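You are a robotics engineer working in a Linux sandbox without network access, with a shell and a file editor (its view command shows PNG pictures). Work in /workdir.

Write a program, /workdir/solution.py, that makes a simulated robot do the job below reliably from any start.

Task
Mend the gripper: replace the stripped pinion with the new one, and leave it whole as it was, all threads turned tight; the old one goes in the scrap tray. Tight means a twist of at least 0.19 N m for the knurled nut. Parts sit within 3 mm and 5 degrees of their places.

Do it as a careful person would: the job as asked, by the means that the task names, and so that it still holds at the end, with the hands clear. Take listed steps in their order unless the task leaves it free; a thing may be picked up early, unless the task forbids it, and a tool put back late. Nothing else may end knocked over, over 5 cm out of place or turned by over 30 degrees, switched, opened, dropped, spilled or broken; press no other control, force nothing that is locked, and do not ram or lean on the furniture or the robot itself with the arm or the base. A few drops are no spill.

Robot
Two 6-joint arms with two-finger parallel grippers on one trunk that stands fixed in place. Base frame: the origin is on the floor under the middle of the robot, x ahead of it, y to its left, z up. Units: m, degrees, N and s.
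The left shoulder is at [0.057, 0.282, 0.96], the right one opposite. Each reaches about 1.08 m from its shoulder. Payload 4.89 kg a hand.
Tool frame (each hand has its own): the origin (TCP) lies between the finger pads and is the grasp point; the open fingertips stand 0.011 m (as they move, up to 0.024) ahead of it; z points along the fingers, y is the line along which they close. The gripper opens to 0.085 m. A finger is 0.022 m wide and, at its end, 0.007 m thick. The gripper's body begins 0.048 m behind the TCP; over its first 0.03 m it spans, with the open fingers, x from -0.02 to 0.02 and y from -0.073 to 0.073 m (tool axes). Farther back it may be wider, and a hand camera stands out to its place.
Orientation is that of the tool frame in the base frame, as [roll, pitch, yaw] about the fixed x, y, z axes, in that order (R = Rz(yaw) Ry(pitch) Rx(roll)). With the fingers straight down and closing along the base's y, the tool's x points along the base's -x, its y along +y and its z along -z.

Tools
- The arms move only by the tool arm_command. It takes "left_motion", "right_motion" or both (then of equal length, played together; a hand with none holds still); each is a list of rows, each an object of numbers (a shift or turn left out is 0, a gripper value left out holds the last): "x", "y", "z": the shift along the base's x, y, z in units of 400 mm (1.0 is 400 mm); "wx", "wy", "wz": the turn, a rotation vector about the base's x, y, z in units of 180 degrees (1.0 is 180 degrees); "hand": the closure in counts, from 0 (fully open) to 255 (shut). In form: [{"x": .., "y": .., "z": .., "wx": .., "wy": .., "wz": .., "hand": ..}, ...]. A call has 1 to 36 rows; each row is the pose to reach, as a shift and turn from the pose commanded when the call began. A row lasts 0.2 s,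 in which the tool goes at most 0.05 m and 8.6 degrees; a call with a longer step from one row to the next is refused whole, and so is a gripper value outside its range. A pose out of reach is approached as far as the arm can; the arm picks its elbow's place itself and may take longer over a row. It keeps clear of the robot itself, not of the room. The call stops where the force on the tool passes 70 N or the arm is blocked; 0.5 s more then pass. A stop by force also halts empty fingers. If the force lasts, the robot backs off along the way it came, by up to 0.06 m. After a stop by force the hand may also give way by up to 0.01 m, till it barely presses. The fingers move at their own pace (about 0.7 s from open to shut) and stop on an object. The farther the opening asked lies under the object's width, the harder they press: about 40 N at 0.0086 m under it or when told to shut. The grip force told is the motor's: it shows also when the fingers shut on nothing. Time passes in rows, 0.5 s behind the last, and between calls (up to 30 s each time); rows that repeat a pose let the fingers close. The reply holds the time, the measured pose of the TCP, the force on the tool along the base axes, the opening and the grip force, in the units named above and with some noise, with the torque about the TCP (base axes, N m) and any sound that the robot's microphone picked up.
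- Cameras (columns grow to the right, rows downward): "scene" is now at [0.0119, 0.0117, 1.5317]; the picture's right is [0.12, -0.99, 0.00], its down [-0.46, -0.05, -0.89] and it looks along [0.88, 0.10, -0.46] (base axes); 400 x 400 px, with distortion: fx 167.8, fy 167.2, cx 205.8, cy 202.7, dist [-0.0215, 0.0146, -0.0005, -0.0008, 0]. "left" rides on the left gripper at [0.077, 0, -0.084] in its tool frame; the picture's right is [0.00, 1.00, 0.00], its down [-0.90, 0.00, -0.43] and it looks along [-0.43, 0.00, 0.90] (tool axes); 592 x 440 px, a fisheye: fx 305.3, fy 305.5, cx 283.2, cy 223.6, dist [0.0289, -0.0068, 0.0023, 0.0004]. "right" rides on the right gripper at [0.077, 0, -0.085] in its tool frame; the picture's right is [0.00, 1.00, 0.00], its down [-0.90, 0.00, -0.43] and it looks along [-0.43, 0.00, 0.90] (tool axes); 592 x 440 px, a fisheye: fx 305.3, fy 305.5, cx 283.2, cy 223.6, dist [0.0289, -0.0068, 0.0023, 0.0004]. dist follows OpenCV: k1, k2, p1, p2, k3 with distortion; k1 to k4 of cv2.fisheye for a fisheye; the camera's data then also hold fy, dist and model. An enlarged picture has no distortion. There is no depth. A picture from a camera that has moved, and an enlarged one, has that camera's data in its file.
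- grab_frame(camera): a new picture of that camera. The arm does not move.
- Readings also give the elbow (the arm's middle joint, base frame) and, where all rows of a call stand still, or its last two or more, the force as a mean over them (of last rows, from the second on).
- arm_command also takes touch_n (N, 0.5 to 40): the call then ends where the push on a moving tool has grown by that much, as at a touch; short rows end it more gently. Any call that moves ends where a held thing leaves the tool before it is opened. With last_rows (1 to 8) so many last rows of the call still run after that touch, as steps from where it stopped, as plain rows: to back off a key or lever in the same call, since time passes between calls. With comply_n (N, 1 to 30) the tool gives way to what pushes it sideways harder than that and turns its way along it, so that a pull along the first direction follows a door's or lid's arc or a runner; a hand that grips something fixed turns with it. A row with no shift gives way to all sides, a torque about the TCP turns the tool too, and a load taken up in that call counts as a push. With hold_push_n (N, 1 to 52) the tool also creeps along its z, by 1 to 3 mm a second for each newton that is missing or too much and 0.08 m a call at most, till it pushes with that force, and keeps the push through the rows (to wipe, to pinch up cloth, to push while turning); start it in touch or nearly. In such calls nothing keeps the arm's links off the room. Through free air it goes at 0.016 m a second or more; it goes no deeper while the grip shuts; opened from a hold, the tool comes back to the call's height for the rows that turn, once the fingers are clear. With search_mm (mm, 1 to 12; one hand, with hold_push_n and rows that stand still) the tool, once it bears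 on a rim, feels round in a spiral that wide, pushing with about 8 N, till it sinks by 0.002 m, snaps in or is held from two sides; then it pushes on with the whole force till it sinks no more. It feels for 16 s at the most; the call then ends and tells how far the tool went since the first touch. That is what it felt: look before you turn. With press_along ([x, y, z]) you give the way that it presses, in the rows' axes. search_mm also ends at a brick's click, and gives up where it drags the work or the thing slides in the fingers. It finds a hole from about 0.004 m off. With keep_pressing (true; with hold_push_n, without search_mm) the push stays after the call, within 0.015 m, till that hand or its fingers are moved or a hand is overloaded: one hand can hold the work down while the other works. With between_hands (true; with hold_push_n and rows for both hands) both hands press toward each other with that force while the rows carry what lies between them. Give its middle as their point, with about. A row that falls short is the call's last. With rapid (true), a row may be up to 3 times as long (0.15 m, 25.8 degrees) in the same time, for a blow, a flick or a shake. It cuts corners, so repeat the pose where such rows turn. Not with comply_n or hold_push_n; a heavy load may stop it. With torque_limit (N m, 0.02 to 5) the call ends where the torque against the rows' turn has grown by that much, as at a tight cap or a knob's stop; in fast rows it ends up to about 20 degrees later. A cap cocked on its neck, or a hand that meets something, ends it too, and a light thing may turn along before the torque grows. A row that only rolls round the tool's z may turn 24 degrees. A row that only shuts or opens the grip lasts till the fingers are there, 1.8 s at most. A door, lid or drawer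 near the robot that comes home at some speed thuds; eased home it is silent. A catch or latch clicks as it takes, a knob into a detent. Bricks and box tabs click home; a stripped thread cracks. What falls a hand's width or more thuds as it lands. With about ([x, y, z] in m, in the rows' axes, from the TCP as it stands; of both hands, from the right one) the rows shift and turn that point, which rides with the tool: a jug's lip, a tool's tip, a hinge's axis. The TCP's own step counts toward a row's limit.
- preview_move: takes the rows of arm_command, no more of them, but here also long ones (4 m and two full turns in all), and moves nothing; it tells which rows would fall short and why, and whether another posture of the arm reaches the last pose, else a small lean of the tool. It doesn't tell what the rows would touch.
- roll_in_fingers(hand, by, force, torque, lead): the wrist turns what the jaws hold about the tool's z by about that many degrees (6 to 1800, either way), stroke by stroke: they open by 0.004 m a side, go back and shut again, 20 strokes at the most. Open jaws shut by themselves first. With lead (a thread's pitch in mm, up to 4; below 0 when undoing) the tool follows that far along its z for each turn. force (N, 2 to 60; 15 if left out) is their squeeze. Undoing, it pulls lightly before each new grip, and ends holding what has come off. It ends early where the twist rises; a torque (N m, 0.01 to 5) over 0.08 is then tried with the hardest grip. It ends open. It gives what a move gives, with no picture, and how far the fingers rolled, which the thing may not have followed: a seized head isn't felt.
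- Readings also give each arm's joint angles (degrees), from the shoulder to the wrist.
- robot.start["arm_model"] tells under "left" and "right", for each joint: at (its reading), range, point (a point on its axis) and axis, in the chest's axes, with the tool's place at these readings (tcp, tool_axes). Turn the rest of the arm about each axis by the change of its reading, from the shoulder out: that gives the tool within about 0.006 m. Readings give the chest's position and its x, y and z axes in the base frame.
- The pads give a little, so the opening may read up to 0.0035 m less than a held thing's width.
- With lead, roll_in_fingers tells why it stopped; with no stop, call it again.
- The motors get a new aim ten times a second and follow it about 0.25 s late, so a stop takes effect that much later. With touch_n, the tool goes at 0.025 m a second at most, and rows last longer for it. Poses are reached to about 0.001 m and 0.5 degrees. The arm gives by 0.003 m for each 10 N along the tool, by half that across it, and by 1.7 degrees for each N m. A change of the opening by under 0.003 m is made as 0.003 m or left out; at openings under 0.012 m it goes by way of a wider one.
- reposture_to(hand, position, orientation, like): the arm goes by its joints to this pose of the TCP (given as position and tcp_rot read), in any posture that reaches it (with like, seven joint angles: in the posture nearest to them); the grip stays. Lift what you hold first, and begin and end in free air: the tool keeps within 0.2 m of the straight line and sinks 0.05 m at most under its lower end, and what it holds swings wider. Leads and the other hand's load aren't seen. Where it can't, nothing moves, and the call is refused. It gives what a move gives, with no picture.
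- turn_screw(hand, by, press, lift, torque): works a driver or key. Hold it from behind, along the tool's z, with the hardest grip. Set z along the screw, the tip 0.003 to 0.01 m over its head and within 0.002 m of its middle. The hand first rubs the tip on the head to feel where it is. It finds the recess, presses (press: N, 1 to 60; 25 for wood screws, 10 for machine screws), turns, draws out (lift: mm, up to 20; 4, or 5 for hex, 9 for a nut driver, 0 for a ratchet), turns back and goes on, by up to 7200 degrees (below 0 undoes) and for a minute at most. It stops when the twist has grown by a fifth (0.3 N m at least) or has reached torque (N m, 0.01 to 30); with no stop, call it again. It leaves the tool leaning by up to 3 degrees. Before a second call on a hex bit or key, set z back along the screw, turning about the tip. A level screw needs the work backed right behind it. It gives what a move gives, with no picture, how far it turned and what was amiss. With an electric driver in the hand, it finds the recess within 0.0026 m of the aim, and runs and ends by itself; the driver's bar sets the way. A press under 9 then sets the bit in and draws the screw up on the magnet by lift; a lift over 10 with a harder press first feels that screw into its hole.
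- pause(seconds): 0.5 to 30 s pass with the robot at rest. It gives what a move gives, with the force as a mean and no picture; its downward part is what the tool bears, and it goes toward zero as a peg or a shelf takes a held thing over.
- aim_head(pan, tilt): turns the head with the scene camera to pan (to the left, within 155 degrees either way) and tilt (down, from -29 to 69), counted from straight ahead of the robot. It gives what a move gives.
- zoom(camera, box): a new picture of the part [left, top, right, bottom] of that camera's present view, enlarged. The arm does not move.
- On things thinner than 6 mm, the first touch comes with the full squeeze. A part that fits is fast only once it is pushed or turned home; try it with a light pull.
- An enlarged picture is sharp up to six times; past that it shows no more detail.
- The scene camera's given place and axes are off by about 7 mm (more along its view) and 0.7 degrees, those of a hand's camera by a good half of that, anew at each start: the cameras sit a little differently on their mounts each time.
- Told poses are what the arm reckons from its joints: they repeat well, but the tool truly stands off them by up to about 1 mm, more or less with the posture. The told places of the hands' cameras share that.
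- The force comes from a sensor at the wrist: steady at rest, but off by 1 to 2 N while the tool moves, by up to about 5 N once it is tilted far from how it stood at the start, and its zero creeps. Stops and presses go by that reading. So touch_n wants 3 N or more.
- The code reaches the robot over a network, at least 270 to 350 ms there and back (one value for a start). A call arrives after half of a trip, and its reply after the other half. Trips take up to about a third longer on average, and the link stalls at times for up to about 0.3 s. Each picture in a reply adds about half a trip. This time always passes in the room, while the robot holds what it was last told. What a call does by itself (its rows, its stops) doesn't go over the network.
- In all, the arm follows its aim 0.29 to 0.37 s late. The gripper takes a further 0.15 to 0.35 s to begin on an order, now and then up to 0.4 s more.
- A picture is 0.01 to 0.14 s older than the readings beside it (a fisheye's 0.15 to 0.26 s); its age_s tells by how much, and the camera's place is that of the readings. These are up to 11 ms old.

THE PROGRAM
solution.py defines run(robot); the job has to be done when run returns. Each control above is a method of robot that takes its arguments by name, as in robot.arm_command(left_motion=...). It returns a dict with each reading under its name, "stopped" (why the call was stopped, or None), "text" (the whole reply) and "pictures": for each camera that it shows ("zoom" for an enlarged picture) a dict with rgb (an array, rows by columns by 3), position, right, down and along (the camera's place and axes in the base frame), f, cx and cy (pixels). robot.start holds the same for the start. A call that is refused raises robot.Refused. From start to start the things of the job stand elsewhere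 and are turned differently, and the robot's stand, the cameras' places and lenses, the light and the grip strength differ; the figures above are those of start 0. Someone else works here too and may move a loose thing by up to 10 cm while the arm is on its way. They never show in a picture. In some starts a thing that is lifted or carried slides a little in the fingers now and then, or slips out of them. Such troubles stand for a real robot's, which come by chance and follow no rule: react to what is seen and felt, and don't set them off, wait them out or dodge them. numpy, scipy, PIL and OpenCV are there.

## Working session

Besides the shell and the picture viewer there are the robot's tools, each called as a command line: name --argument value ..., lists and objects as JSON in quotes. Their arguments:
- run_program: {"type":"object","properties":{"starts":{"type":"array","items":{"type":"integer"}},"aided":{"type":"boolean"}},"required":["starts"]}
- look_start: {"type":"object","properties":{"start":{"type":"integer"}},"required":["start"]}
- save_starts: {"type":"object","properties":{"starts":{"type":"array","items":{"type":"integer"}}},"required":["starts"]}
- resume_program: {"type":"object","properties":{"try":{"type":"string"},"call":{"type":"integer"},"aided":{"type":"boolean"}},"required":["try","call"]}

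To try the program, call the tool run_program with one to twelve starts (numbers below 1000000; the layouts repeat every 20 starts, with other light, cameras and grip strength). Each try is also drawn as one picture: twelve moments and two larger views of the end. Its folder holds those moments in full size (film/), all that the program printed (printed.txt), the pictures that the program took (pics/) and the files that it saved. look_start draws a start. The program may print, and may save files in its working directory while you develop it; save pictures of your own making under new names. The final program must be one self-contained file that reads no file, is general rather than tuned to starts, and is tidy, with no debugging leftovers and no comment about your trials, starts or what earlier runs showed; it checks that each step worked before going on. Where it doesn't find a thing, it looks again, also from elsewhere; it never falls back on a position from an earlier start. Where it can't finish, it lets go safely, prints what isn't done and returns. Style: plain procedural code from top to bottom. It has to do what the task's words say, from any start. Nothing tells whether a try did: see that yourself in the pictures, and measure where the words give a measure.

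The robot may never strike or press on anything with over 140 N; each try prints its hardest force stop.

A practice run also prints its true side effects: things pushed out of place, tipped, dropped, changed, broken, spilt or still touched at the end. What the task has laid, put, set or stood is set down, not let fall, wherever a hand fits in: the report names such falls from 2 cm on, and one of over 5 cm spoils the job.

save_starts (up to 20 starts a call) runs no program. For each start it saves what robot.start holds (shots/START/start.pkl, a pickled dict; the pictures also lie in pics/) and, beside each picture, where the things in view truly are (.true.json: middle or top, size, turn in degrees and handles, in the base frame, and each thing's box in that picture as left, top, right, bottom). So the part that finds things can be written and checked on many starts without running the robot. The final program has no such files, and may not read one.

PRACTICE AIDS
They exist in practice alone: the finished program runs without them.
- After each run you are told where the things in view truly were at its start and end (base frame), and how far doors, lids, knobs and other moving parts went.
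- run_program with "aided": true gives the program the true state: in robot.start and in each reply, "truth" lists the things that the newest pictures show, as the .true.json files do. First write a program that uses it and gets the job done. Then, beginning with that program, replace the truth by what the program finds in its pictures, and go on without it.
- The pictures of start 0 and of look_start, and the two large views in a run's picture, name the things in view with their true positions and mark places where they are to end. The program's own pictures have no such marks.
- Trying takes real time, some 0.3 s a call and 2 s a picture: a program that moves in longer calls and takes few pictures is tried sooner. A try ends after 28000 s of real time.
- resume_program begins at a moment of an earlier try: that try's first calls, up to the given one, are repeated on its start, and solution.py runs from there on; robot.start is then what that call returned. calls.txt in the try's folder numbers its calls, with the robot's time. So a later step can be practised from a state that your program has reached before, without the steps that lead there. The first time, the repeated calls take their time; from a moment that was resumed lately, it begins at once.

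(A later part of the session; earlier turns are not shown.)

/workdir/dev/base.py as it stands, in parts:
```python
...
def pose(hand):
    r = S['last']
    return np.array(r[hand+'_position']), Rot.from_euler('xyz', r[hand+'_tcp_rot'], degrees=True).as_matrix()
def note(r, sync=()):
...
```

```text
truly, at the start (base frame, m): rack jaw middle [0.834, -0.04, 0.817], turned -90.0 degrees; rack jaw middle [0.82, -0.06, 0.817], turned 90.0 degrees; new pinion middle [0.801, -0.249, 0.754], turned -79.0 degrees; shaft bracket middle [0.827, -0.05, 0.823], turned -90.0 degrees; knurled nut middle [0.786, -0.05, 0.83], turned -90.0 degrees; stripped pinion middle [0.827, -0.051, 0.795], turned 0.0 degrees; grip scrap top [0.827, 0.14, 0.744], turned -90.0 degrees; planet gear middle [0.777, -0.367, 0.755], turned -90.0 degrees; spares tray middle [0.801, -0.249, 0.749], turned -79.0 degrees; motor driver middle [0.772, 0.325, 0.758], turned -90.0 degrees; planet gear middle [0.857, -0.367, 0.755], turned -90.0 degrees; gripper body middle [0.827, -0.05, 0.785], turned -90.0 degrees; range sensor middle [0.842, 0.28, 0.763], turned -90.0 degrees; control board middle [0.787, 0.395, 0.758], turned -90.0 degrees; scrap tray middle [0.827, 0.14, 0.749], turned -90.0 degrees; ring gear board middle [0.857, -0.465, 0.744], turned -90.0 degrees
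truly, at the end (base frame, m): rack jaw middle [0.834, -0.04, 0.817], turned -90.0 degrees; rack jaw middle [0.82, -0.06, 0.817], turned 90.0 degrees; new pinion middle [0.728, -0.09, 0.75], turned 155.0 degrees; shaft bracket middle [0.827, -0.05, 0.823], turned -90.0 degrees; knurled nut middle [0.786, -0.05, 0.83], turned -90.0 degrees; knurled nut middle [0.868, -0.05, 0.83], turned -90.0 degrees; stripped pinion middle [0.827, -0.051, 0.795], turned 0.0 degrees; grip scrap top [0.827, 0.14, 0.744], turned -90.0 degrees; gripper body middle [0.827, -0.05, 0.785], turned -90.0 degrees; spares tray middle [0.801, -0.249, 0.749], turned -79.0 degrees; scrap tray middle [0.827, 0.14, 0.749], turned -90.0 degrees; leaflet middle [1.039, -0.087, 0.873], turned -82.0 degrees; planet gear middle [0.777, -0.367, 0.755], turned -90.0 degrees; planet gear middle [0.857, -0.367, 0.755], turned -90.0 degrees; planet gear middle [0.937, -0.367, 0.755], turned -90.0 degrees; range sensor middle [0.842, 0.28, 0.763], turned -90.0 degrees
, 2.2] spin 88 tilt 0 w 0.0181 g 40.8  
 set t23 [0.726, -0.1, 0.751] rel [1.2, 0.2, 1.4] spin 88 tilt 0 w 0.0181 g 40.7  
grip1 t33 [0.726, -0.1, 0.75] rel [0.1, 0.4, 3.0] spin 62 tilt 0 w 0.0173 g 15.4  
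 lift t35 [0.726, -0.1, 0.767] rel [-0.0, 0.4, 2.5] spin 67 tilt 0 w 0.0167 g 14.2  
 up t36 [0.706, -0.1, 0.872] rel [0.3, -0.2, 2.6] spin 67 tilt 0 w 0.0167 g 13.9  
 over t39 [0.797, -0.05, 0.872] rel [-0.1, 0.1, 3.0] spin 68 tilt 0 w 0.0167 g 14.2  
 away t43 [0.727, 0.03, 0.873] rel [0.6, -0.1, 2.1] spin 68 tilt 0 w 0.0167 g 13.6  
 down t44 [0.727, 0.03, 0.762] rel [-0.0, 0.1, 2.6] spin 68 tilt 0 w 0.0167 g 14.1  
 set t46 [0.728, 0.03, 0.75] rel [-0.3, -0.0, 2.7] spin 68 tilt 0 w 0.0167 g 13.9  
grip2 t57 [0.728, 0.03, 0.751] rel [-0.1, 0.4, 2.2] spin 34 tilt 0 w 0.0177 g 40.6  
 lift t58 [0.728, 0.029, 0.766] rel [0.4, -0.4, 3.2] spin 34 tilt 0 w 0.0177 g 41.1  
 up t60 [0.708, 0.029, 0.872] rel [0.5, -0.2, 2.4] spin 34 tilt 0 w 0.0177 g 40.7  
 over t63 [0.797, -0.05, 0.872] rel [0.2, 0.2, 2.3] spin 34 tilt 0 w 0.0177 g 40.6  
 away t66 [0.727, -0.08, 0.872] rel [0.4, 0.1, 2.2] spin 33 tilt 0 w 0.0177 g 40.7  
 down t68 [0.726, -0.08, 0.762] rel [0.6, -0.2, 2.7] spin 34 tilt 0 w 0.0177 g 41.4  
 set t69 [0.727, -0.08, 0.75] rel [0.2, -0.3, 3.2] spin 34 tilt 0 w 0.0177 g 40.3  
grip3 t80 [0.727, -0.08, 0.751] rel [-0.1, -0.2, 1.8] spin 7 tilt 0 w 0.0181 g 19.1  
 lift t82 [0.726, -0.08, 0.767] rel [0.6, 0.6, 2.3] spin 7 tilt 0 w 0.0181 g 18.8  
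 up t83 [0.707, -0.08, 0.872] rel [-0.1, 0.5, 2.4] spin 7 tilt 0 w 0.0181 g 18.6  
 over t86 [0.796, -0.05, 0.873] rel [-0.3, 0.4, 2.1] spin 7 tilt 1 w 0.0181 g 18.7  
 away t90 [0.727, 0.0, 0.872] rel [0.5, -0.2, 2.8] spin 7 tilt 1 w 0.0181 g 18.8  
 down t91 [0.727, 0.0, 0.763] rel [0.1, -0.5, 1.7] spin 7 tilt 1 w 0.0181 g 19.3  
 set t93 [0.727, 0.0, 0.751] rel [0.5, -0.3, 1.8] spin 7 tilt 0 w 0.0181 g 18.8  
grip4 t104 [0.727, 0.0, 0.751] rel [0.2, 0.2, 1.9] spin 335 tilt 0 w 0.0167 g 40.8  
 lift t105 [0.727, 0.0, 0.767] rel [-0.0, 0.4, 2.6] spin 335 tilt 0 w 0.0167 g 40.6  
 up t107 [0.707, 0.0, 0.872] rel [0.3, 0.5, 2.6] spin 335 tilt 0 w 0.0167 g 41.0  
 over t110 [0.797, -0.05, 0.872] rel [-0.3, 0.3, 2.5] spin 335 tilt 0 w 0.0167 g 40.6  
 away t113 [0.727, -0.09, 0.872] rel [0.1, 0.2, 2.4] spin 335 tilt 0 w 0.0167 g 41.1  
 down t115 [0.727, -0.09, 0.763] rel [0.0, -0.0, 2.1] spin 335 tilt 0 w 0.0167 g 41.3  
 set t116 [0.728, -0.09, 0.751] rel [-0.9, -0.0, 1.6] spin 335 tilt 0 w 0.0167 g 41.0

start 31: the program ran to its end; ended at 119 s after 66 calls; force stops 0; side effects: none; picture: runs/011_start31/film.png
truly, at the start (base frame, m): rack jaw middle [0.834, 0.11, 0.817], turned -90.0 degrees; rack jaw middle [0.82, 0.09, 0.817], turned 90.0 degrees; new pinion middle [0.753, -0.054, 0.754], turned -94.0 degrees; shaft bracket middle [0.827, 0.1, 0.823], turned -90.0 degrees; knurled nut middle [0.786, 0.1, 0.83], turned -90.0 degrees; knurled nut middle [0.868, 0.1, 0.83], turned -90.0 degrees; stripped pinion middle [0.827, 0.099, 0.795], turned 0.0 degrees; grip scrap top [0.827, 0.29, 0.744], turned -90.0 degrees; motor driver middle [0.772, 0.475, 0.758], turned -90.0 degrees; spares tray middle [0.753, -0.054, 0.749], turned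 -94.0 degrees; planet gear middle [0.777, -0.217, 0.755], turned -90.0 degrees; control board middle [0.787, 0.545, 0.758], turned -90.0 degrees; range sensor middle [0.842, 0.43, 0.763], turned -90.0 degrees; scrap tray middle [0.827, 0.29, 0.749], turned -90.0 degrees; beacon middle [0.857, 0.52, 0.762], turned -90.0 degrees; battery pack middle [0.792, 0.62, 0.758], turned -90.0 degrees
truly, at the end (base frame, m): rack jaw middle [0.834, 0.11, 0.817], turned -90.0 degrees; rack jaw middle [0.82, 0.09, 0.817], turned 90.0 degrees; new pinion middle [0.727, 0.06, 0.75], turned 38.0 degrees; shaft bracket middle [0.827, 0.1, 0.823], turned -90.0 degrees; knurled nut middle [0.786, 0.1, 0.83], turned -90.0 degrees; knurled nut middle [0.868, 0.1, 0.83], turned -90.0 degrees; stripped pinion middle [0.827, 0.099, 0.795], turned 0.0 degrees; grip scrap top [0.827, 0.29, 0.744], turned -90.0 degrees; gripper body middle [0.827, 0.1, 0.785], turned -90.0 degrees; spares tray middle [0.753, -0.054, 0.749], turned -94.0 degrees; scrap tray middle [0.827, 0.29, 0.749], turned -90.0 degrees; planet gear middle [0.777, -0.217, 0.755], turned -90.0 degrees; leaflet middle [1.044, 0.063, 0.873], turned -81.0 degrees; planet gear middle [0.857, -0.217, 0.755], turned -90.0 degrees; planet gear middle [0.937, -0.217, 0.755], turned -90.0 degrees; range sensor middle [0.842, 0.43, 0.763], turned -90.0 degrees
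46.9  
 set t24 [0.727, 0.05, 0.751] rel [-0.1, -0.1, 2.3] spin 119 tilt 0 w 0.0171 g 47.2  
grip1 t34 [0.727, 0.05, 0.751] rel [0.4, -0.7, 2.2] spin 149 tilt 1 w 0.0177 g 26.1  
 lift t35 [0.727, 0.05, 0.768] rel [0.0, -0.3, 1.9] spin 149 tilt 1 w 0.0177 g 26.6  
 up t37 [0.707, 0.05, 0.873] rel [0.5, 0.1, 2.1] spin 149 tilt 1 w 0.0177 g 26.7  
 over t40 [0.798, 0.101, 0.873] rel [0.2, 0.6, 2.2] spin 149 tilt 0 w 0.0177 g 26.4  
 away t43 [0.726, 0.181, 0.872] rel [0.6, 0.4, 2.4] spin 149 tilt 0 w 0.0177 g 26.3  
 down t45 [0.727, 0.18, 0.763] rel [-0.2, -0.2, 2.5] spin 149 tilt 0 w 0.0177 g 27.0  
 set t46 [0.727, 0.18, 0.751] rel [-0.1, -0.4, 2.0] spin 149 tilt 0 w 0.0177 g 26.7  
grip2 t57 [0.727, 0.18, 0.751] rel [-0.2, -0.1, 2.0] spin 169 tilt 0 w 0.0177 g 47.1  
 lift t58 [0.727, 0.18, 0.768] rel [-0.1, -0.4, 2.5] spin 169 tilt 0 w 0.0177 g 46.8  
 up t60 [0.707, 0.18, 0.872] rel [-0.3, -0.0, 3.0] spin 169 tilt 0 w 0.0177 g 46.9  
 over t62 [0.798, 0.1, 0.872] rel [-0.2, 0.7, 3.0] spin 168 tilt 0 w 0.0177 g 47.0  
 away t66 [0.727, 0.07, 0.872] rel [0.1, -0.5, 2.8] spin 168 tilt 0 w 0.0177 g 46.9  
 down t68 [0.727, 0.07, 0.762] rel [0.4, -0.3, 3.0] spin 168 tilt 0 w 0.0177 g 46.6  
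 set t69 [0.727, 0.07, 0.751] rel [0.2, -0.6, 1.8] spin 168 tilt 0 w 0.0177 g 46.6  
grip3 t80 [0.727, 0.07, 0.751] rel [0.0, 0.1, 2.1] spin 196 tilt 0 w 0.0171 g 26.9  
 lift t82 [0.727, 0.07, 0.767] rel [0.2, -0.0, 2.8] spin 196 tilt 0 w 0.0171 g 26.7  
 up t83 [0.706, 0.07, 0.872] rel [0.4, -0.5, 2.9] spin 196 tilt 0 w 0.0171 g 27.1  
 over t86 [0.798, 0.101, 0.872] rel [0.6, 0.6, 3.1] spin 196 tilt 1 w 0.0171 g 27.1  
 away t89 [0.727, 0.15, 0.872] rel [0.4, -0.7, 2.7] spin 196 tilt 0 w 0.0171 g 26.8  
 down t91 [0.727, 0.15, 0.762] rel [0.4, -0.3, 3.0] spin 196 tilt 0 w 0.0171 g 26.4  
 set t92 [0.727, 0.15, 0.751] rel [0.2, -0.5, 2.0] spin 197 tilt 0 w 0.0171 g 26.8  
grip4 t103 [0.727, 0.15, 0.751] rel [-0.2, -0.2, 2.0] spin 219 tilt 0 w 0.0177 g 46.9  
 lift t104 [0.727, 0.15, 0.768] rel [-0.4, -0.1, 2.1] spin 219 tilt 0 w 0.0177 g 46.8  
 up t106 [0.707, 0.15, 0.873] rel [-0.3, 0.2, 2.1] spin 219 tilt 0 w 0.0177 g 47.0  
 over t109 [0.798, 0.1, 0.873] rel [0.1, 0.4, 2.2] spin 219 tilt 0 w 0.0177 g 46.9  
 away t112 [0.727, 0.06, 0.872] rel [-0.3, -0.1, 2.7] spin 218 tilt 0 w 0.0177 g 46.8  
 down t114 [0.727, 0.06, 0.763] rel [0.1, -0.0, 2.2] spin 218 tilt 0 w 0.0177 g 47.1  
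 set t115 [0.727, 0.06, 0.751] rel [-0.2, -0.3, 2.1] spin 218 tilt 0 w 0.0177 g 46.7
```

```bash
cd /workdir; grep -H "MOVED\|TIPPED\|lost\|unseen" runs/011_*/printed.txt | cut -c1-250; for s in 20 21 22 23 24 25 26 27 28 29 30 31; do echo $s $(awk '/^grip/{for(i=1;i<=NF;i++) if($i=="g") g=$(i+1)} /^ /{for(i=1;i<=NF;i++) if($i=="g" && ($(i+1)<g*0.75)) printf "%s:%s(%s->%s) ", $1,$2,g,$(i+1)}' runs/011_start$s/printed.txt); done; grep -h "centre\|STUDS" runs/007_start{0,1,7,13}/printed.txt | cut -c1-110
```

```text
20
21
22
23
24 lift:t82(27.9->0.0) after:t85(27.9->0.1)
25 up:t56(45.9->22.7)
26
27
28
29
30
31
centre [0.83585477 0.04981488 0.8315    ]
centre [0.91812683 0.04984102 0.83347559]
STUDS [array([0.83585477, 0.04981488, 0.        ]), array([0.91812683, 0.04984102, 0.        ])] [(np.float64(
centre [0.73578364 0.05015591 0.8315    ]
centre [0.81786254 0.0501123  0.8315    ]
STUDS [array([0.73578364, 0.05015591, 0.        ]), array([0.81786254, 0.0501123 , 0.        ])] [(np.float64(
centre [ 0.78588199 -0.04995854  0.8315    ]
centre [ 0.86797877 -0.04987381  0.8315    ]
STUDS [array([ 0.78588199, -0.04995854,  0.        ]), array([ 0.86797877, -0.04987381,  0.        ])] [(np.fl
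centre [ 0.8360212  -0.09994339  0.8315    ]
centre [ 0.91798815 -0.09988828  0.8321596 ]
STUDS [array([ 0.8360212 , -0.09994339,  0.        ]), array([ 0.91798815, -0.09988828,  0.        ])] [(np.fl
```

```bash
mkdir -p /workdir/dev/parts; cd /workdir/dev; cat > vis0.py <<'EOF'
import numpy as np, cv2, pickle, glob
from scipy.optimize import least_squares
from scipy.spatial.transform import Rotation
UP = np.array([0, 0, 1.0]); MM = 0.001
state = {"mount": np.zeros(6)}
def turn(vector): return Rotation.from_rotvec(vector, degrees=True).as_matrix()
def rz(d): return turn([0, 0, d])
def ry(d): return turn([0, d, 0])
def ring(radius, z, x=0.0, wall=False, n=40):
    a = np.linspace(0, 2 * np.pi, n, endpoint=False)
    out = np.c_[np.cos(a), np.sin(a), 0 * a]
    return np.stack([(radius * out + [x, 0, z]) * MM, np.cross(UP, out), out if wall else 0 * out + UP], axis=1)
def line(p, q, n, facing=UP):
    p, q = np.array(p, float), np.array(q, float)
    s = (np.arange(n)[:, None] + 0.5) / n
    return np.stack([(p + s * (q - p)) * MM, 0 * s + (q - p) / np.linalg.norm(q - p), 0 * s + facing], axis=1)
def put(edges, place, rotation=np.eye(3)):
    moved = edges @ rotation.T
    moved[:, 0] += place
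    return moved
def as_view(pic):
    return {"rgb": pic["rgb"], "eye": np.array(pic["position"]), "f": pic["f"], "centre": np.array([pic["cx"], pic["cy"]]),
            "axes": np.array([pic["right"], pic["down"], pic["along"]]), "blurred": {}}
def pixels(view, points, mount=None):
    mount = state["mount"] if mount is None else mount
    local = (points - view["eye"]) @ view["axes"].T @ turn(mount[3:]).T + mount[:3] * MM
    return local[..., :2] / local[..., 2:] * view["f"] + view["centre"]
def sample(image, uv):
    flat = uv.reshape(1, -1, 2).astype(np.float32)
    if flat.shape[1] > 30000: flat = uv.astype(np.float32)
    return cv2.remap(image, flat, None, cv2.INTER_LINEAR, borderMode=cv2.BORDER_REPLICATE).reshape(uv.shape[:-1] + (-1,))
def blurred(view, sigma):
    sigma = round(max(sigma, 1.0), 1)
    if sigma not in view["blurred"]:
        view["blurred"][sigma] = cv2.GaussianBlur(view["rgb"].astype(np.float32), (0, 0), sigma)
    return view["blurred"][sigma]
def trace(view, edges, mount=None):
    uv, ahead = pixels(view, np.array([edges[:, 0], edges[:, 0] + 0.1 * MM * edges[:, 1]]), mount)
    normal = (ahead - uv) @ [[0, 1], [-1, 0]]
    normal /= np.linalg.norm(normal, axis=1, keepdims=True) + 1e-9
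    sight = view["eye"] - edges[:, 0]
    distance = np.linalg.norm(sight, axis=1)
    seen = ((edges[:, 2] * sight).sum(1) > 0.15 * distance) & (uv > 4).all(1) & (uv < np.array(view["rgb"].shape[1::-1]) - 5).all(1)
    return uv, normal, seen, view["f"] * MM / np.median(distance)
def contrast(image, uv, normal):
    a, b = sample(image, uv + normal), sample(image, uv - normal)
    return np.linalg.norm(a - b, axis=-1) / np.sqrt((a + b).mean(-1) / 200 + 0.1) / 2
def score(view, edges, blur, mount=None):
    uv, normal, seen, scale = trace(view, edges, mount)
    if seen.sum() < 8: return 0.0
    sigma = max(round(blur * scale), 1)
    image = blurred(view, sigma)
    uv, normal = uv[seen], normal[seen]
    across, along = contrast(image, uv, normal), contrast(image, uv, normal @ [[0, 1], [-1, 0]])
    return float(np.mean((across - along) * sigma / ((across + along) * sigma + 6)))
def match(view, edges, reach, mount=None):
    uv, normal, seen, scale = trace(view, edges, mount)
    n = max(int(reach * scale), 3)
    steps = np.arange(-n - 1, n + 2)
    spots = uv[:, None] + steps[:, None] * normal[:, None]
    image = blurred(view, 1.3)
    strength = contrast(image, spots, normal[:, None])
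    inner = strength[:, 1:-1]
    peak = (inner >= strength[:, :-2]) & (inner >= strength[:, 2:])
    best = np.argmax(peak * np.minimum(inner, 8) * (1 - 0.7 * np.abs(steps[1:-1]) / n), axis=1) + 1
    i = np.arange(len(uv))
    a, b, c = strength[i, best - 1], strength[i, best], strength[i, best + 1]
    offset = steps[best] + np.clip(0.5 * (a - c) / np.minimum(a - 2 * b + c, -1e-6), -1, 1)
    weight = seen * np.clip((b - 0.7) / 2, 0, 1) * peak.any(1)
    return uv + offset[:, None] * normal, normal, weight, seen, scale, offset
def fit(views, model, start, spread, reaches=(1.5, 0.8, 0.4)):
    x, start, spread = np.array(start, float), np.array(start, float), np.array(spread, float)
    for reach in reaches:
        edges, mount = model(x)
        found = [match(v, e, reach, mount) for v, e in zip(views, edges)]
        def misses(x):
            edges, mount = model(x)
            out = [((pixels(v, e[:, 0], mount) - f[0]) * f[1]).sum(1) / f[4] / (reach / 4) for v, e, f in zip(views, edges, found)]
            out = [np.sign(r) * np.sqrt(np.log1p(r * r)) * f[2] for r, f in zip(out, found)]
            return np.concatenate(out + [(x - start) / spread])
        x = least_squares(misses, x, x_scale=spread, max_nfev=12).x
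    edges, mount = model(x)
    found = [match(v, e, 0.5, mount) for v, e in zip(views, edges)]
    quality = [((f[2] > 0.2) & (np.abs(f[5]) < max(0.25 * f[4], 1.2))).sum() / max(f[3].sum(), 8) for f in found]
    return x, quality
def load(f):
    p = pickle.load(open(f[:-4] + '.pkl', 'rb'))
    if 'rgb' not in p: p['rgb'] = cv2.imread(f[:-4] + '.png')[:, :, ::-1].copy()
    v = as_view(p); v['pic'] = p
    return v
def draw(view, edges, mount=None, up=1):
    im = cv2.resize(view['rgb'][:, :, ::-1], None, fx=up, fy=up, interpolation=cv2.INTER_CUBIC).copy()
    uv, normal, seen, scale = trace(view, edges, mount)
    f = match(view, edges, 0.5, mount)
    for p, w, o in zip(uv[seen], f[2][seen], f[5][seen]):
        good = w > 0.2 and abs(o) < max(0.25 * scale, 1.2)
        cv2.circle(im, tuple(np.round(((p + 0.5) * up - 0.5) * 16).astype(int)), 20, (0, 255, 0) if good else (0, 0, 255), -1, cv2.LINE_AA, 4)
    return im
def ortho(view, centre, half, res, mount=None):
    g = np.arange(-half, half + 1e-9, res) * MM
    X, Y = np.meshgrid(g, -g)
    return sample(view['rgb'], pixels(view, np.stack([X, Y, 0 * X], -1) + centre, mount))
EOF
cat > geo1.py <<'EOF'
from vis0 import *
GS={0:(0.877,0.05),1:(0.777,0.05),7:(0.827,-0.05),13:(0.877,-0.1)}
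names=['L','W','top','fl','fh','ft','nr','nz','nb','nbot','cr']
g0=np.array([52,16,6,24.5,13,2.6,12.4,20,3.7,9,3.7])
def shape(g):
    L,W,top,fl,fh,ft,nr,nz,nb,nbot,cr=g
    e=[ring(cr,top,n=16)]
    for s in (-1,1):
        e+=[ring(nr,nz,41*s),ring(nb,nz,41*s,n=16),ring(nr,nbot,41*s,wall=True)]
        e+=[line((-fl,s*W,fh),(fl,s*W,fh),16),line((-fl,s*(W-ft),fh),(fl,s*(W-ft),fh),16),line((s*L,-W,top),(s*L,W,top),12)]
        for t in (-1,1): e+=[line((t*27,s*W,top),(t*L,s*W,top),8)]
    return np.concatenate(e)
V={s:[load(f) for f in sorted(glob.glob(f'../runs/007_start{s}/v0[1-5]*.png'))] for s in GS}
M={}
for s,G in GS.items():
    C=np.array([*G,0.817]); e=put(shape(g0),C)
    best=max(((np.mean([score(v,e,0.7,np.array([a,b,0,0,0,0.])) for v in V[s][:2]]),a,b) for a in np.arange(-8,8.1,1) for b in np.arange(-8,8.1,1)))
    x,q=fit(V[s],lambda x:([put(shape(g0),C+[x[6]*MM,x[7]*MM,0],rz(x[8]))]*5,x[:6]),[best[1],best[2],0,0,0,0,0,0,0],[4,4,4,.5,.5,.5,2,2,1],(2,1.5,1,0.6))
    print(s,np.round(best,2),np.round(x,2),np.round(q,2)); M[s]=x
S=list(GS); views=[v for s in S for v in V[s]]
g=g0.copy()
for it in range(3):
    # alternate: geometry with mounts folded in
    def model(x):
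        out=[]
        for i,s in enumerate(S):
            m=x[len(g0)+9*i:len(g0)+9*i+9]; e=put(shape(x[:len(g0)]),np.array([*GS[s],0.817])+[m[6]*MM,m[7]*MM,0],rz(m[8]))
            for v in V[s]:
                Rm=v['axes'].T@turn(m[3:6])@v['axes']
                out.append(put(put(e,-v['eye']),v['eye']+m[:3]*MM@v['axes'],Rm))
        return out,np.zeros(6)
    x0=np.r_[g,np.concatenate([M[s] for s in S])]
    sp=np.r_[[1]*len(g0),[4,4,4,.5,.5,.5,2,2,1]*4]; sp[7]=0.001
    x,q=fit(views,model,x0,sp,(0.8,0.5))
    g=x[:len(g0)]
    for i,s in enumerate(S): M[s]=x[len(g0)+9*i:len(g0)+9*i+9]
    print(dict(zip(names,np.round(g,2).tolist())),np.round(np.mean(q),2))
for s in S: print(s,np.round(M[s],2))
pickle.dump(M,open('mounts.pkl','wb'))
ims=[draw(v,put(shape(g),np.array([*GS[s],0.817])+[M[s][6]*MM,M[s][7]*MM,0],rz(M[s][8])),M[s][:6]) for s in (0,7) for v in V[s][:3]]
cv2.imwrite('/tmp/m1.png',np.vstack([np.hstack(ims[:3]),np.hstack(ims[3:])]))
EOF
time python geo1.py
```

```text
0 [ 0.47 -2.   -1.  ] [-3.52  0.26 -6.93 -0.02  0.29 -0.2  -0.61  0.5   0.1 ] [0.69 0.56 0.71 0.56 0.53]
1 [ 0.55 -1.   -1.  ] [-1.16 -1.97 -0.14 -0.19 -0.15 -0.07  0.77  0.36 -0.08] [0.61 0.6  0.69 0.56 0.59]
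7 [ 0.43 -2.   -2.  ] [-7.18 -3.03  3.02 -0.41  1.44 -1.13 -0.72 -0.2  -1.42] [0.51 0.28 0.46 0.28 0.5 ]
13 [0.41 3.   2.  ] [ 4.61 -1.11 -2.73 -0.89 -0.45  0.42 -0.24  0.76  0.81] [0.36 0.33 0.2  0.23 0.56]
{'L': 51.73, 'W': 15.99, 'top': 6.23, 'fl': 24.59, 'fh': 13.29, 'ft': 2.41, 'nr': 12.19, 'nz': 20.0, 'nb': 3.27, 'nbot': 7.92, 'cr': 3.82} 0.55
{'L': 51.66, 'W': 15.96, 'top': 6.34, 'fl': 24.61, 'fh': 13.34, 'ft': 2.41, 'nr': 12.19, 'nz': 20.0, 'nb': 3.26, 'nbot': 7.79, 'cr': 3.8} 0.56
{'L': 51.54, 'W': 15.95, 'top': 6.44, 'fl': 24.63, 'fh': 13.36, 'ft': 2.41, 'nr': 12.19, 'nz': 20.0, 'nb': 3.25, 'nbot': 7.69, 'cr': 3.8} 0.58
0 [-3.61 -0.84 -7.06 -0.3   0.32 -0.36 -0.43  0.44 -0.05]
1 [-1.78 -1.56 -0.67 -0.06  0.04 -0.25  0.77  0.27 -0.27]
7 [-7.22 -5.93  3.29 -1.18  1.46 -1.49 -1.11 -0.25 -1.65]
13 [ 2.55  2.56 -6.8   0.25  0.07 -0.2  -1.91  0.9  -0.09]
real	0m24.764s
user	0m33.593s
sys	0m0.417s
```

View /tmp/m1.png

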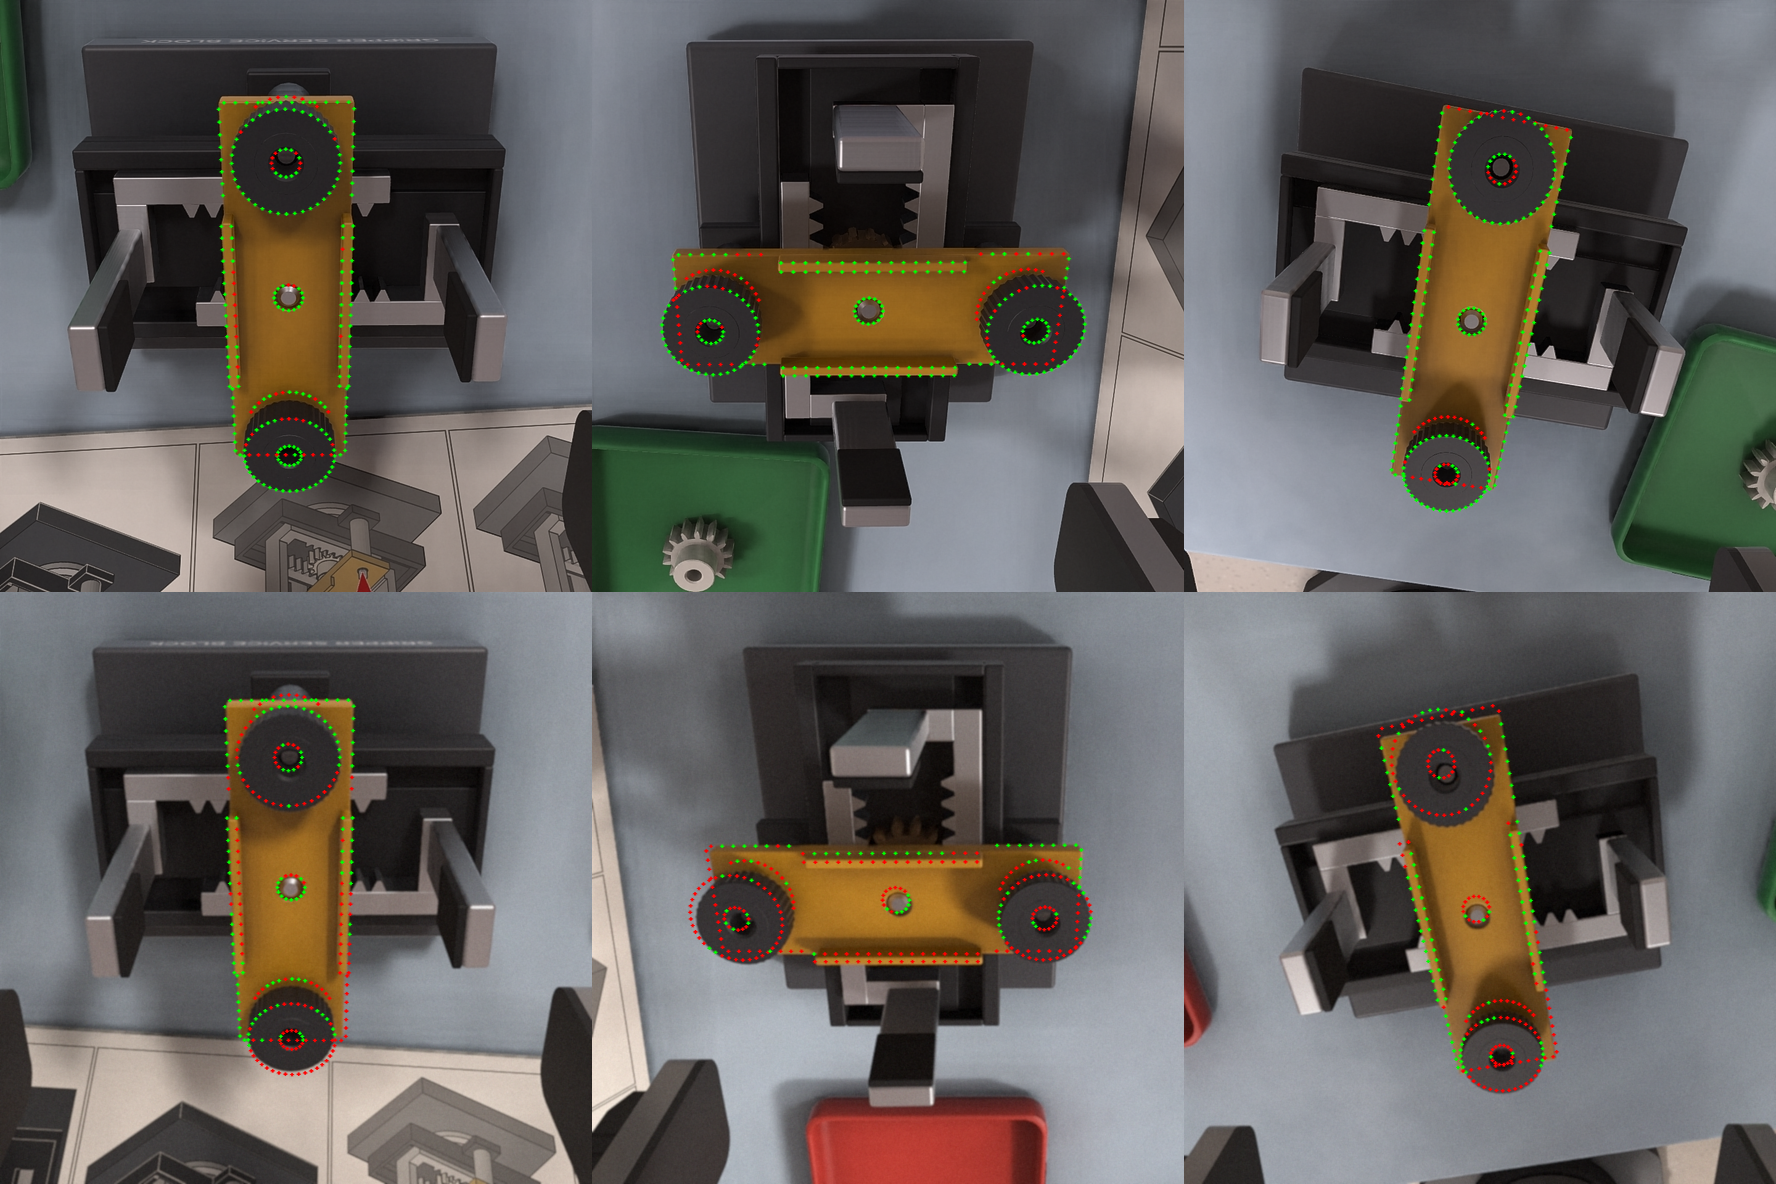

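```bash
cd /workdir/dev; cat >> vis0.py <<'EOF'
def grain(view, sigma):
    """Doubled-angle direction field of the picture's edges, near 1 in length on any clear edge."""
    if ("grain", sigma) not in view["blurred"]:
        image = blurred(view, 1.5)
        gx, gy = cv2.Sobel(image, -1, 1, 0, scale=0.125), cv2.Sobel(image, -1, 0, 1, scale=0.125)
        field = np.dstack([(gx * gx - gy * gy).sum(2), 2 * (gx * gy).sum(2)])
        power = (gx * gx + gy * gy).sum(2)
        floor = 4 * np.median(power) + 0.5 + image.mean(2) / 30
        field /= (np.sqrt(power * cv2.dilate(power, np.ones((5, 5)))) + floor)[..., None]
        view["blurred"]["grain", sigma] = cv2.GaussianBlur(field, (0, 0), sigma)
    return view["blurred"]["grain", sigma]
def slide(view, edges, radius, step=0.5, mount=None):
    uv, normal, seen, scale = trace(view, edges, mount)
    if seen.sum() < 8: return -1.0, np.zeros(2)
    uv, normal = uv[seen], normal[seen]
    g = np.arange(-radius, radius + step / 2, step) * scale
    shifts = np.stack(np.meshgrid(g, g), -1).reshape(-1, 2)
    field = sample(grain(view, max(round(0.6 * step * scale), 1)), shifts[:, None] + uv)
    want = np.c_[normal[:, 0] ** 2 - normal[:, 1] ** 2, 2 * normal[:, 0] * normal[:, 1]]
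    scores = np.einsum("snk,nk->s", field, want) / len(uv)
    return scores.max(), shifts[scores.argmax()]
def ray(view, uv, mount=None):
    mount = state["mount"] if mount is None else mount
    back = turn(mount[3:]) @ view["axes"]
    return view["eye"] - mount[:3] * MM @ back, np.append((uv - view["centre"]) / view["f"], 1) @ back
def on_level(view, uv, z, mount=None):
    eye, way = ray(view, uv, mount)
    return eye + way * (z - eye[2]) / way[2]
EOF
cat > geo1.py <<'EOF'
from vis0 import *
GS={0:(0.877,0.05),1:(0.777,0.05),7:(0.827,-0.05),13:(0.877,-0.1)}
names=['L','W','top','fl','fh','ft','nr','nz','nb','nbot','cr','bot']
g0=np.array([52,16,6,24.5,13,2.5,12.3,20,3.5,10,3.8,0])
def shape(g):
    L,W,top,fl,fh,ft,nr,nz,nb,nbot,cr,bot=g
    e=[ring(cr,top,n=16)]
    for s in (-1,1):
        e+=[ring(nr,nz,41*s),ring(nr,nbot,41*s,wall=True)]
        e+=[line((-fl,s*W,fh),(fl,s*W,fh),16),line((-fl,s*(W-ft),fh),(fl,s*(W-ft),fh),16),line((s*L,-W,bot),(s*L,W,bot),12,(s,0,0)),line((-L,s*W,bot),(L,s*W,bot),30,(0,s,0))]
        for t in (-1,1): e+=[line((t*27,s*W,top),(t*L,s*W,top),8),line((s*L,t*11,top),(s*L,t*W,top),3)]
    return np.concatenate(e)
V={s:[load(f) for f in sorted(glob.glob(f'../runs/007_start{s}/v0[1-5]*.png'))] for s in GS}
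M={}
Z=np.zeros(6)
for s,G in GS.items():
    C=np.array([*G,0.817]); seenat=[]
    for v in V[s]:
        cands=[]
        for dz in np.arange(-9,9.1,1.5):
            p=on_level(v,pixels(v,C,Z),0.817+dz*MM,Z)
            for yaw in (-1,0,1):
                sc,sh=slide(v,put(shape(g0),p,rz(yaw)),9,0.5,Z); cands.append((sc,on_level(v,pixels(v,p,Z)+sh,p[2],Z),yaw))
        sc,p,yaw=max(cands,key=lambda c:c[0])
        x,q=fit([v],lambda x:([put(shape(g0),p+x[:3]*MM,turn(x[3:]))],Z),[0,0,0,0,0,yaw],[2,2,2,.5,.5,1],(0.8,0.5))
        print('  ',s,round(sc,2),np.round((p+x[:3]*MM-C)@v['axes'].T*1000,2),np.round(x[3:]@v['axes'].T,2),np.round(q,2))
        seenat.append(put(shape(g0),p+x[:3]*MM,turn(x[3:]))[::10,0])
    def res(x):
        e=put(shape(g0),C+[x[6]*MM,x[7]*MM,0],rz(x[8]))[::10,0]
        return np.concatenate([(pixels(v,e,x[:6])-pixels(v,a,Z)).ravel() for v,a in zip(V[s],seenat)]+[x/[4,4,4,.5,.5,.5,20,20,5]])
    x=least_squares(res,np.zeros(9)).x
    x2,q=fit(V[s],lambda x:([put(shape(g0),C+[x[6]*MM,x[7]*MM,0],rz(x[8]))]*5,x[:6]),x,[4,4,4,.5,.5,.5,2,2,1],(0.8,0.6))
    print(s,np.round(x,2),np.round(x2,2),np.round(q,2)); M[s]=x2
S=list(GS); views=[v for s in S for v in V[s]]
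g=g0.copy()
for it in range(2):
    def model(x):
        out=[]
        for i,s in enumerate(S):
            m=x[len(g0)+9*i:len(g0)+9*i+9]; e=put(shape(x[:len(g0)]),np.array([*GS[s],0.817])+[m[6]*MM,m[7]*MM,0],rz(m[8]))
            for v in V[s]:
                Rm=v['axes'].T@turn(m[3:6])@v['axes']
                out.append(put(put(e,-v['eye']),v['eye']+m[:3]*MM@v['axes'],Rm))
        return out,np.zeros(6)
    x0=np.r_[g,np.concatenate([M[s] for s in S])]
    sp=np.r_[[1]*len(g0),[4,4,4,.5,.5,.5,2,2,1]*4]; sp[7]=0.001
    x,q=fit(views,model,x0,sp,(0.8,0.5))
    g=x[:len(g0)]
    for i,s in enumerate(S): M[s]=x[len(g0)+9*i:len(g0)+9*i+9]
    print(dict(zip(names,np.round(g,2).tolist())),np.round(np.mean(q),2))
for s in S: print(s,np.round(M[s],2))
pickle.dump(M,open('mounts.pkl','wb'))
ims=[draw(v,put(shape(g),np.array([*GS[s],0.817])+[M[s][6]*MM,M[s][7]*MM,0],rz(M[s][8])),M[s][:6]) for s in (13,7) for v in V[s][:3]]
cv2.imwrite('/tmp/m1.png',cv2.resize(np.vstack([np.hstack(ims[:3]),np.hstack(ims[3:])]),None,fx=0.8,fy=0.8,interpolation=cv2.INTER_AREA))
EOF
time python geo1.py
```

```text
   0 0.62 [-1.94 -0.01 -6.19] [-0.66  0.23 -0.37] [0.81]
   0 0.57 [-2.8  -0.07 -6.12] [-1.06  0.88 -0.3 ] [0.71]
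   0 0.63 [-3.15  0.46 -6.77] [ 0.03  0.43 -0.3 ] [0.91]
   0 0.58 [-2.22  0.92 -5.46] [-0.74  0.01 -0.27] [0.72]
   0 0.54 [-1.98  0.73 -6.29] [-0.65  0.14 -0.53] [0.69]
0 [-3.6  -1.23 -6.68 -0.45  0.32 -0.39 -0.33  0.41 -0.05] [-3.44 -1.9  -6.48 -0.64  0.27 -0.25 -0.36  0.48  0.06] [0.78 0.71 0.89 0.72 0.63]
   1 0.66 [-1.25 -0.54  0.21] [-0.16 -0.19  0.05] [0.72]
   1 0.6 [-0.85 -1.38  0.1 ] [-1.13  0.29 -0.07] [0.74]
   1 0.65 [-1.89 -2.12 -1.86] [0.36 0.23 0.08] [0.85]
   1 0.6 [-2.73 -0.81  0.19] [-1.13 -0.39 -0.05] [0.72]
   1 0.54 [-1.31 -0.32  0.13] [-0.3  -0.23 -0.21] [0.71]
1 [-1.21 -1.98 -0.36 -0.19 -0.14 -0.11  0.91  0.36 -0.06] [-1.39 -2.1  -0.19 -0.24 -0.09 -0.15  0.85  0.32 -0.15] [0.71 0.7  0.83 0.68 0.68]
   7 0.66 [-2.09 -2.11  7.47] [-0.23 -0.08  0.02] [0.78]
   7 0.63 [-1.02 -0.36  8.02] [-0.51 -0.65 -0.09] [0.72]
   7 0.66 [-2.44  0.7   6.73] [ 1.01 -0.47 -0.06] [0.81]
   7 0.58 [-3.7  -0.91  7.95] [-1.19  0.28 -0.07] [0.72]
   7 0.59 [-2.19 -2.11  6.7 ] [ 0.03 -0.4  -0.25] [0.66]
7 [-1.15 -0.76  7.53  0.   -0.36  0.15 -1.43  0.41  0.27] [-1.17 -0.9   7.64 -0.04 -0.35  0.14 -1.44  0.4   0.23] [0.8  0.75 0.85 0.68 0.66]
   13 0.61 [ 3.75  0.01 -6.16] [-0.31  0.15 -0.06] [0.8]
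   13 0.61 [ 1.57  2.86 -5.24] [-0.61 -0.29 -0.12] [0.72]
   13 0.61 [-0.71  1.18 -6.85] [ 0.11 -0.13 -0.17] [0.89]
   13 0.55 [ 1.31 -1.06 -7.15] [-1.07  0.53 -0.18] [0.72]
   13 0.54 [ 3.94  0.4  -7.34] [0.41 0.42 0.05] [0.65]
13 [ 1.27  1.13 -6.92  0.15  0.06 -0.25 -0.31  2.12 -0.12] [ 1.66  0.87 -6.79  0.03 -0.04 -0.07 -0.32  2.21  0.07] [0.6  0.72 0.83 0.7  0.66]
{'L': 51.9, 'W': 15.98, 'top': 6.08, 'fl': 24.51, 'fh': 13.1, 'ft': 2.42, 'nr': 12.12, 'nz': 20.0, 'nb': 3.5, 'nbot': 11.47, 'cr': 3.82, 'bot': 0.73} 0.83
{'L': 51.9, 'W': 15.98, 'top': 6.09, 'fl': 24.51, 'fh': 13.1, 'ft': 2.42, 'nr': 12.12, 'nz': 20.0, 'nb': 3.5, 'nbot': 11.49, 'cr': 3.82, 'bot': 0.74} 0.83
0 [-3.61 -0.88 -7.05 -0.34  0.32 -0.32 -0.42  0.45 -0.02]
1 [-1.63 -1.4  -0.77 -0.03 -0.01 -0.22  0.76  0.27 -0.22]
7 [-1.62 -0.51  7.03  0.08 -0.22  0.06 -1.51  0.38  0.14]
13 [ 1.5   1.34 -7.01  0.19 -0.   -0.11 -0.34  2.18  0.04]
real	0m28.101s
user	0m34.563s
sys	0m0.867s
```

```bash
cd /workdir/dev; cat > t1.py <<'EOF'
from vis0 import *
for s in (13,7):
  for f in sorted(glob.glob(f'../runs/007_start{s}/v*.png'))[:14]:
    v=load(f); p,R=v['pic']['tool']
    tip=p+0.0236*R[:,2]
    print(s,f[-16:-4].rjust(14),'tip',np.round(tip*1000,1).tolist(),'cam',np.round((v['eye']-p)@R*1000,1).tolist(),np.round(Rotation.from_matrix(v['axes']@R).as_euler('xyz',degrees=True),1).tolist(),[(t['name'][-4:],*[round(c*1000) for c in t['centre'][:2]]) for t in v['pic']['truth'] if t['name'] in('knurled nut','gripper body')])
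EOF
python t1.py; grep -a "^grip\|^tip" ../runs/007_start13/printed.txt | head -4 | cut -c1-200
```

```text
13   t13/v01_cal0 tip [856.5, -99.7, 900.0] cam [77.1, 1.5, -83.1] [0.1, 25.5, -90.0] [(' nut', 836, -100), (' nut', 918, -100), ('body', 877, -100)]
13   t13/v02_cal1 tip [856.9, -99.9, 900.6] cam [74.9, 0.1, -83.5] [-0.0, 25.6, -90.0] [(' nut', 836, -100), (' nut', 918, -100), ('body', 877, -100)]
13   t13/v03_cal2 tip [856.8, -99.8, 900.2] cam [76.4, -1.9, -83.5] [-0.1, 25.5, -90.0] [(' nut', 836, -100), (' nut', 918, -100), ('body', 877, -100)]
13   t13/v04_cal3 tip [856.7, -99.4, 899.9] cam [78.5, -0.4, -83.7] [0.1, 25.4, -89.8] [(' nut', 836, -100), (' nut', 918, -100), ('body', 877, -100)]
13   t13/v05_cal4 tip [817.1, -70.5, 870.1] cam [77.1, 1.8, -83.5] [0.0, 25.5, -90.0] [(' nut', 836, -100), (' nut', 918, -100), ('body', 877, -100)]
13   v06_nut0_pre tip [836.1, -100.1, 831.6] cam [76.5, 1.8, -83.5] [0.1, 25.5, -89.9] [(' nut', 836, -100), ('body', 877, -100)]
13   07_nut0_held tip [835.9, -99.8, 868.1] cam [76.6, 1.9, -83.4] [0.1, 25.5, -90.0] [(' nut', 836, -100), (' nut', 918, -100), ('body', 877, -100)]
13   _nut0_parked tip [776.9, -0.0, 785.4] cam [77.1, 1.7, -83.3] [0.0, 25.5, -90.0] [(' nut', 777, 0), ('body', 877, -100)]
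13   v09_nut1_pre tip [917.7, -100.3, 832.0] cam [76.4, 1.7, -83.2] [0.1, 25.5, -89.9] [(' nut', 777, 0), (' nut', 918, -100), ('body', 877, -100)]
13   10_nut1_held tip [908.0, -100.3, 867.4] cam [76.2, 1.6, -83.6] [0.1, 25.5, -90.0] [(' nut', 777, 0), (' nut', 908, -100), ('body', 877, -100)]
13   _nut1_parked tip [777.2, 50.5, 784.9] cam [77.0, 1.8, -83.4] [0.0, 25.4, -90.0] [(' nut', 777, 0), (' nut', 778, 50), ('body', 877, -100)]
13   2_bracket_on tip [877.1, -100.3, 869.5] cam [76.9, 2.3, -83.3] [0.0, 25.5, -90.0] [(' nut', 777, 0), ('body', 877, -100)]
13   bracket_held tip [877.1, -99.9, 818.9] cam [77.0, 1.9, -83.5] [0.1, 25.4, -90.0] [(' nut', 777, 0), ('body', 877, -100)]
13   cket_carried tip [777.2, 125.1, 874.7] cam [78.7, -0.4, -83.4] [0.0, 25.5, -89.9] [(' nut', 777, 0), ('body', 877, -100)]
7   rt7/v01_cal0 tip [806.8, -50.1, 899.6] cam [78.4, 0.1, -83.5] [-0.0, 25.5, -90.1] [(' nut', 786, -50), (' nut', 868, -50), ('body', 827, -50)]
7   rt7/v02_cal1 tip [806.8, -50.2, 899.5] cam [76.6, 1.7, -83.7] [-0.0, 25.5, -90.2] [(' nut', 786, -50), (' nut', 868, -50), ('body', 827, -50)]
7   rt7/v03_cal2 tip [806.9, -50.2, 899.5] cam [75.1, -0.0, -83.7] [0.0, 25.4, -90.1] [(' nut', 786, -50), (' nut', 868, -50), ('body', 827, -50)]
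7   rt7/v04_cal3 tip [806.9, -50.0, 899.5] cam [77.2, -1.8, -83.6] [0.0, 25.6, -90.0] [(' nut', 786, -50), (' nut', 868, -50), ('body', 827, -50)]
7   rt7/v05_cal4 tip [767.0, -19.8, 870.2] cam [79.1, 0.1, -83.3] [-0.1, 25.5, -90.1] [(' nut', 786, -50), (' nut', 868, -50), ('body', 827, -50)]
7   v06_nut0_pre tip [786.0, -50.2, 831.0] cam [78.1, 0.9, -83.5] [-0.1, 25.4, -90.0] [(' nut', 786, -50), (' nut', 868, -50), ('body', 827, -50)]
7   07_nut0_held tip [785.9, -50.3, 867.7] cam [78.2, 0.8, -83.4] [-0.1, 25.5, -90.1] [(' nut', 786, -50), (' nut', 868, -50), ('body', 827, -50)]
7   _nut0_parked tip [727.3, 50.1, 784.2] cam [78.7, 0.5, -83.6] [-0.1, 25.5, -90.1] [(' nut', 727, 50), (' nut', 868, -50), ('body', 827, -50)]
7   v09_nut1_pre tip [868.0, -50.1, 831.1] cam [78.1, 0.8, -83.5] [-0.1, 25.5, -90.1] [(' nut', 727, 50), (' nut', 868, -50), ('body', 827, -50)]
7   10_nut1_held tip [858.0, -49.8, 867.2] cam [78.2, 0.8, -83.5] [-0.1, 25.5, -90.0] [(' nut', 727, 50), (' nut', 857, -50), ('body', 827, -50)]
7   _nut1_parked tip [727.2, 100.4, 784.2] cam [78.7, 0.6, -83.4] [-0.2, 25.5, -90.1] [(' nut', 727, 50), (' nut', 727, 100), ('body', 827, -50)]
7   2_bracket_on tip [826.7, -50.0, 869.1] cam [78.7, 0.1, -83.6] [-0.2, 25.5, -90.0] [(' nut', 727, 50), (' nut', 727, 100), ('body', 827, -50)]
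7   bracket_held tip [827.0, -49.7, 819.0] cam [78.7, 0.2, -83.5] [-0.1, 25.5, -90.1] [(' nut', 727, 50), (' nut', 727, 100), ('body', 827, -50)]
7   cket_carried tip [726.5, 174.7, 874.4] cam [77.2, -1.7, -83.6] [-0.0, 25.5, -90.0] [(' nut', 727, 50), (' nut', 727, 100), ('body', 827, -50)]
tip z [ 0.83623814 -0.09988444  0.83770004]
grip t=33.0 p=[0.8361, -0.1, 0.8555] e=[0.1, 0.0, 0.4] r=[179.8, 0.0, -157.8] F=[-0.77, -0.09, 0.44] T=[0.06, -0.1, 0.01] w=0.0248 g=43.2 j3,6=[49.8, -9.1] stop=None []
tip [ 0.83606887 -0.09992373  0.83190014]
grip t=39.3 p=[0.836, -0.1, 0.8556] e=[0.0, 0.0, 0.5] r=[179.9, 0.1, 112.4] F=[-0.25, -0.14, 0.03] T=[-0.03, -0.01, 0.01] w=0.0248 g=11.3 j3,6=[49.9, 80.8] stop=None []
```

```bash
cd /workdir/dev; python - <<'EOF'
import re
s=open('vis0.py').read()
s=s.replace('''    v = as_view(p); v['pic'] = p
''','''    v = as_view(p); v['pic'] = p
    if 'tool' in p:
        t, R = p['tool']; a = np.radians(25.5)
        v['eye'] = t + R @ [0.077, 0, -0.0845]
        v['axes'] = np.array([[0, 1, 0], [-np.cos(a), 0, -np.sin(a)], [-np.sin(a), 0, np.cos(a)]]) @ R.T
        v['tip'] = t + 0.0236 * R[:, 2]; v['R'] = R
''')
open('vis0.py','w').write(s)
s=open('geo1.py').read()
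s=s.replace("g0=np.array([52,16,6,24.5,13,2.5,12.3,20,3.5,10,3.8,0])","g0=np.array([52,16,6,24.5,13,2.5,12.15,20,3.5,11.5,3.8,0.7])").replace("print('  ',s,","0 and print('  ',s,").replace("np.arange(-9,9.1,1.5)","np.arange(-12,12.1,1.5)")
open('geo1.py','w').write(s)
EOF
time python geo1.py
```

```text
0 [-3.42 -0.99 -6.74 -0.3   0.23 -0.3  -0.24 -0.17 -0.05] [-3.55 -1.09 -6.89 -0.34  0.27 -0.27 -0.28 -0.15 -0.05] [0.81 0.83 0.95 0.82 0.75]
1 [-1.15 -2.08 -0.48 -0.15 -0.21  0.06  0.16  0.08  0.  ] [-1.07 -2.12 -0.44 -0.17 -0.24  0.04  0.14  0.07 -0.01] [0.87 0.82 0.96 0.83 0.81]
7 [-1.77 -0.18  5.82  0.07 -0.13 -0.39  0.19  0.08 -0.25] [-1.25 -0.29  5.74  0.04 -0.29 -0.3   0.14  0.14 -0.11] [0.86 0.87 0.93 0.8  0.75]
13 [ 1.05  0.7  -8.11 -0.06  0.16 -0.25 -0.18  0.12 -0.16] [ 0.78  0.91 -8.29 -0.    0.25 -0.22 -0.2   0.12 -0.16] [0.82 0.85 0.96 0.82 0.77]
{'L': 51.88, 'W': 15.97, 'top': 6.15, 'fl': 24.5, 'fh': 13.12, 'ft': 2.43, 'nr': 12.15, 'nz': 20.0, 'nb': 3.5, 'nbot': 11.69, 'cr': 3.81, 'bot': 0.77} 0.84
{'L': 51.88, 'W': 15.97, 'top': 6.16, 'fl': 24.5, 'fh': 13.13, 'ft': 2.43, 'nr': 12.15, 'nz': 20.0, 'nb': 3.5, 'nbot': 11.69, 'cr': 3.81, 'bot': 0.77} 0.84
0 [-3.57 -1.01 -6.94 -0.3   0.28 -0.27 -0.32 -0.16 -0.05]
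1 [-1.09 -2.13 -0.46 -0.15 -0.23  0.01  0.13  0.06 -0.04]
7 [-1.51 -0.35  5.8   0.03 -0.21 -0.3   0.11  0.13 -0.14]
13 [ 0.73  1.08 -8.38  0.06  0.26 -0.22 -0.21  0.12 -0.17]
real	0m32.867s
user	0m38.030s
sys	0m1.266s
```

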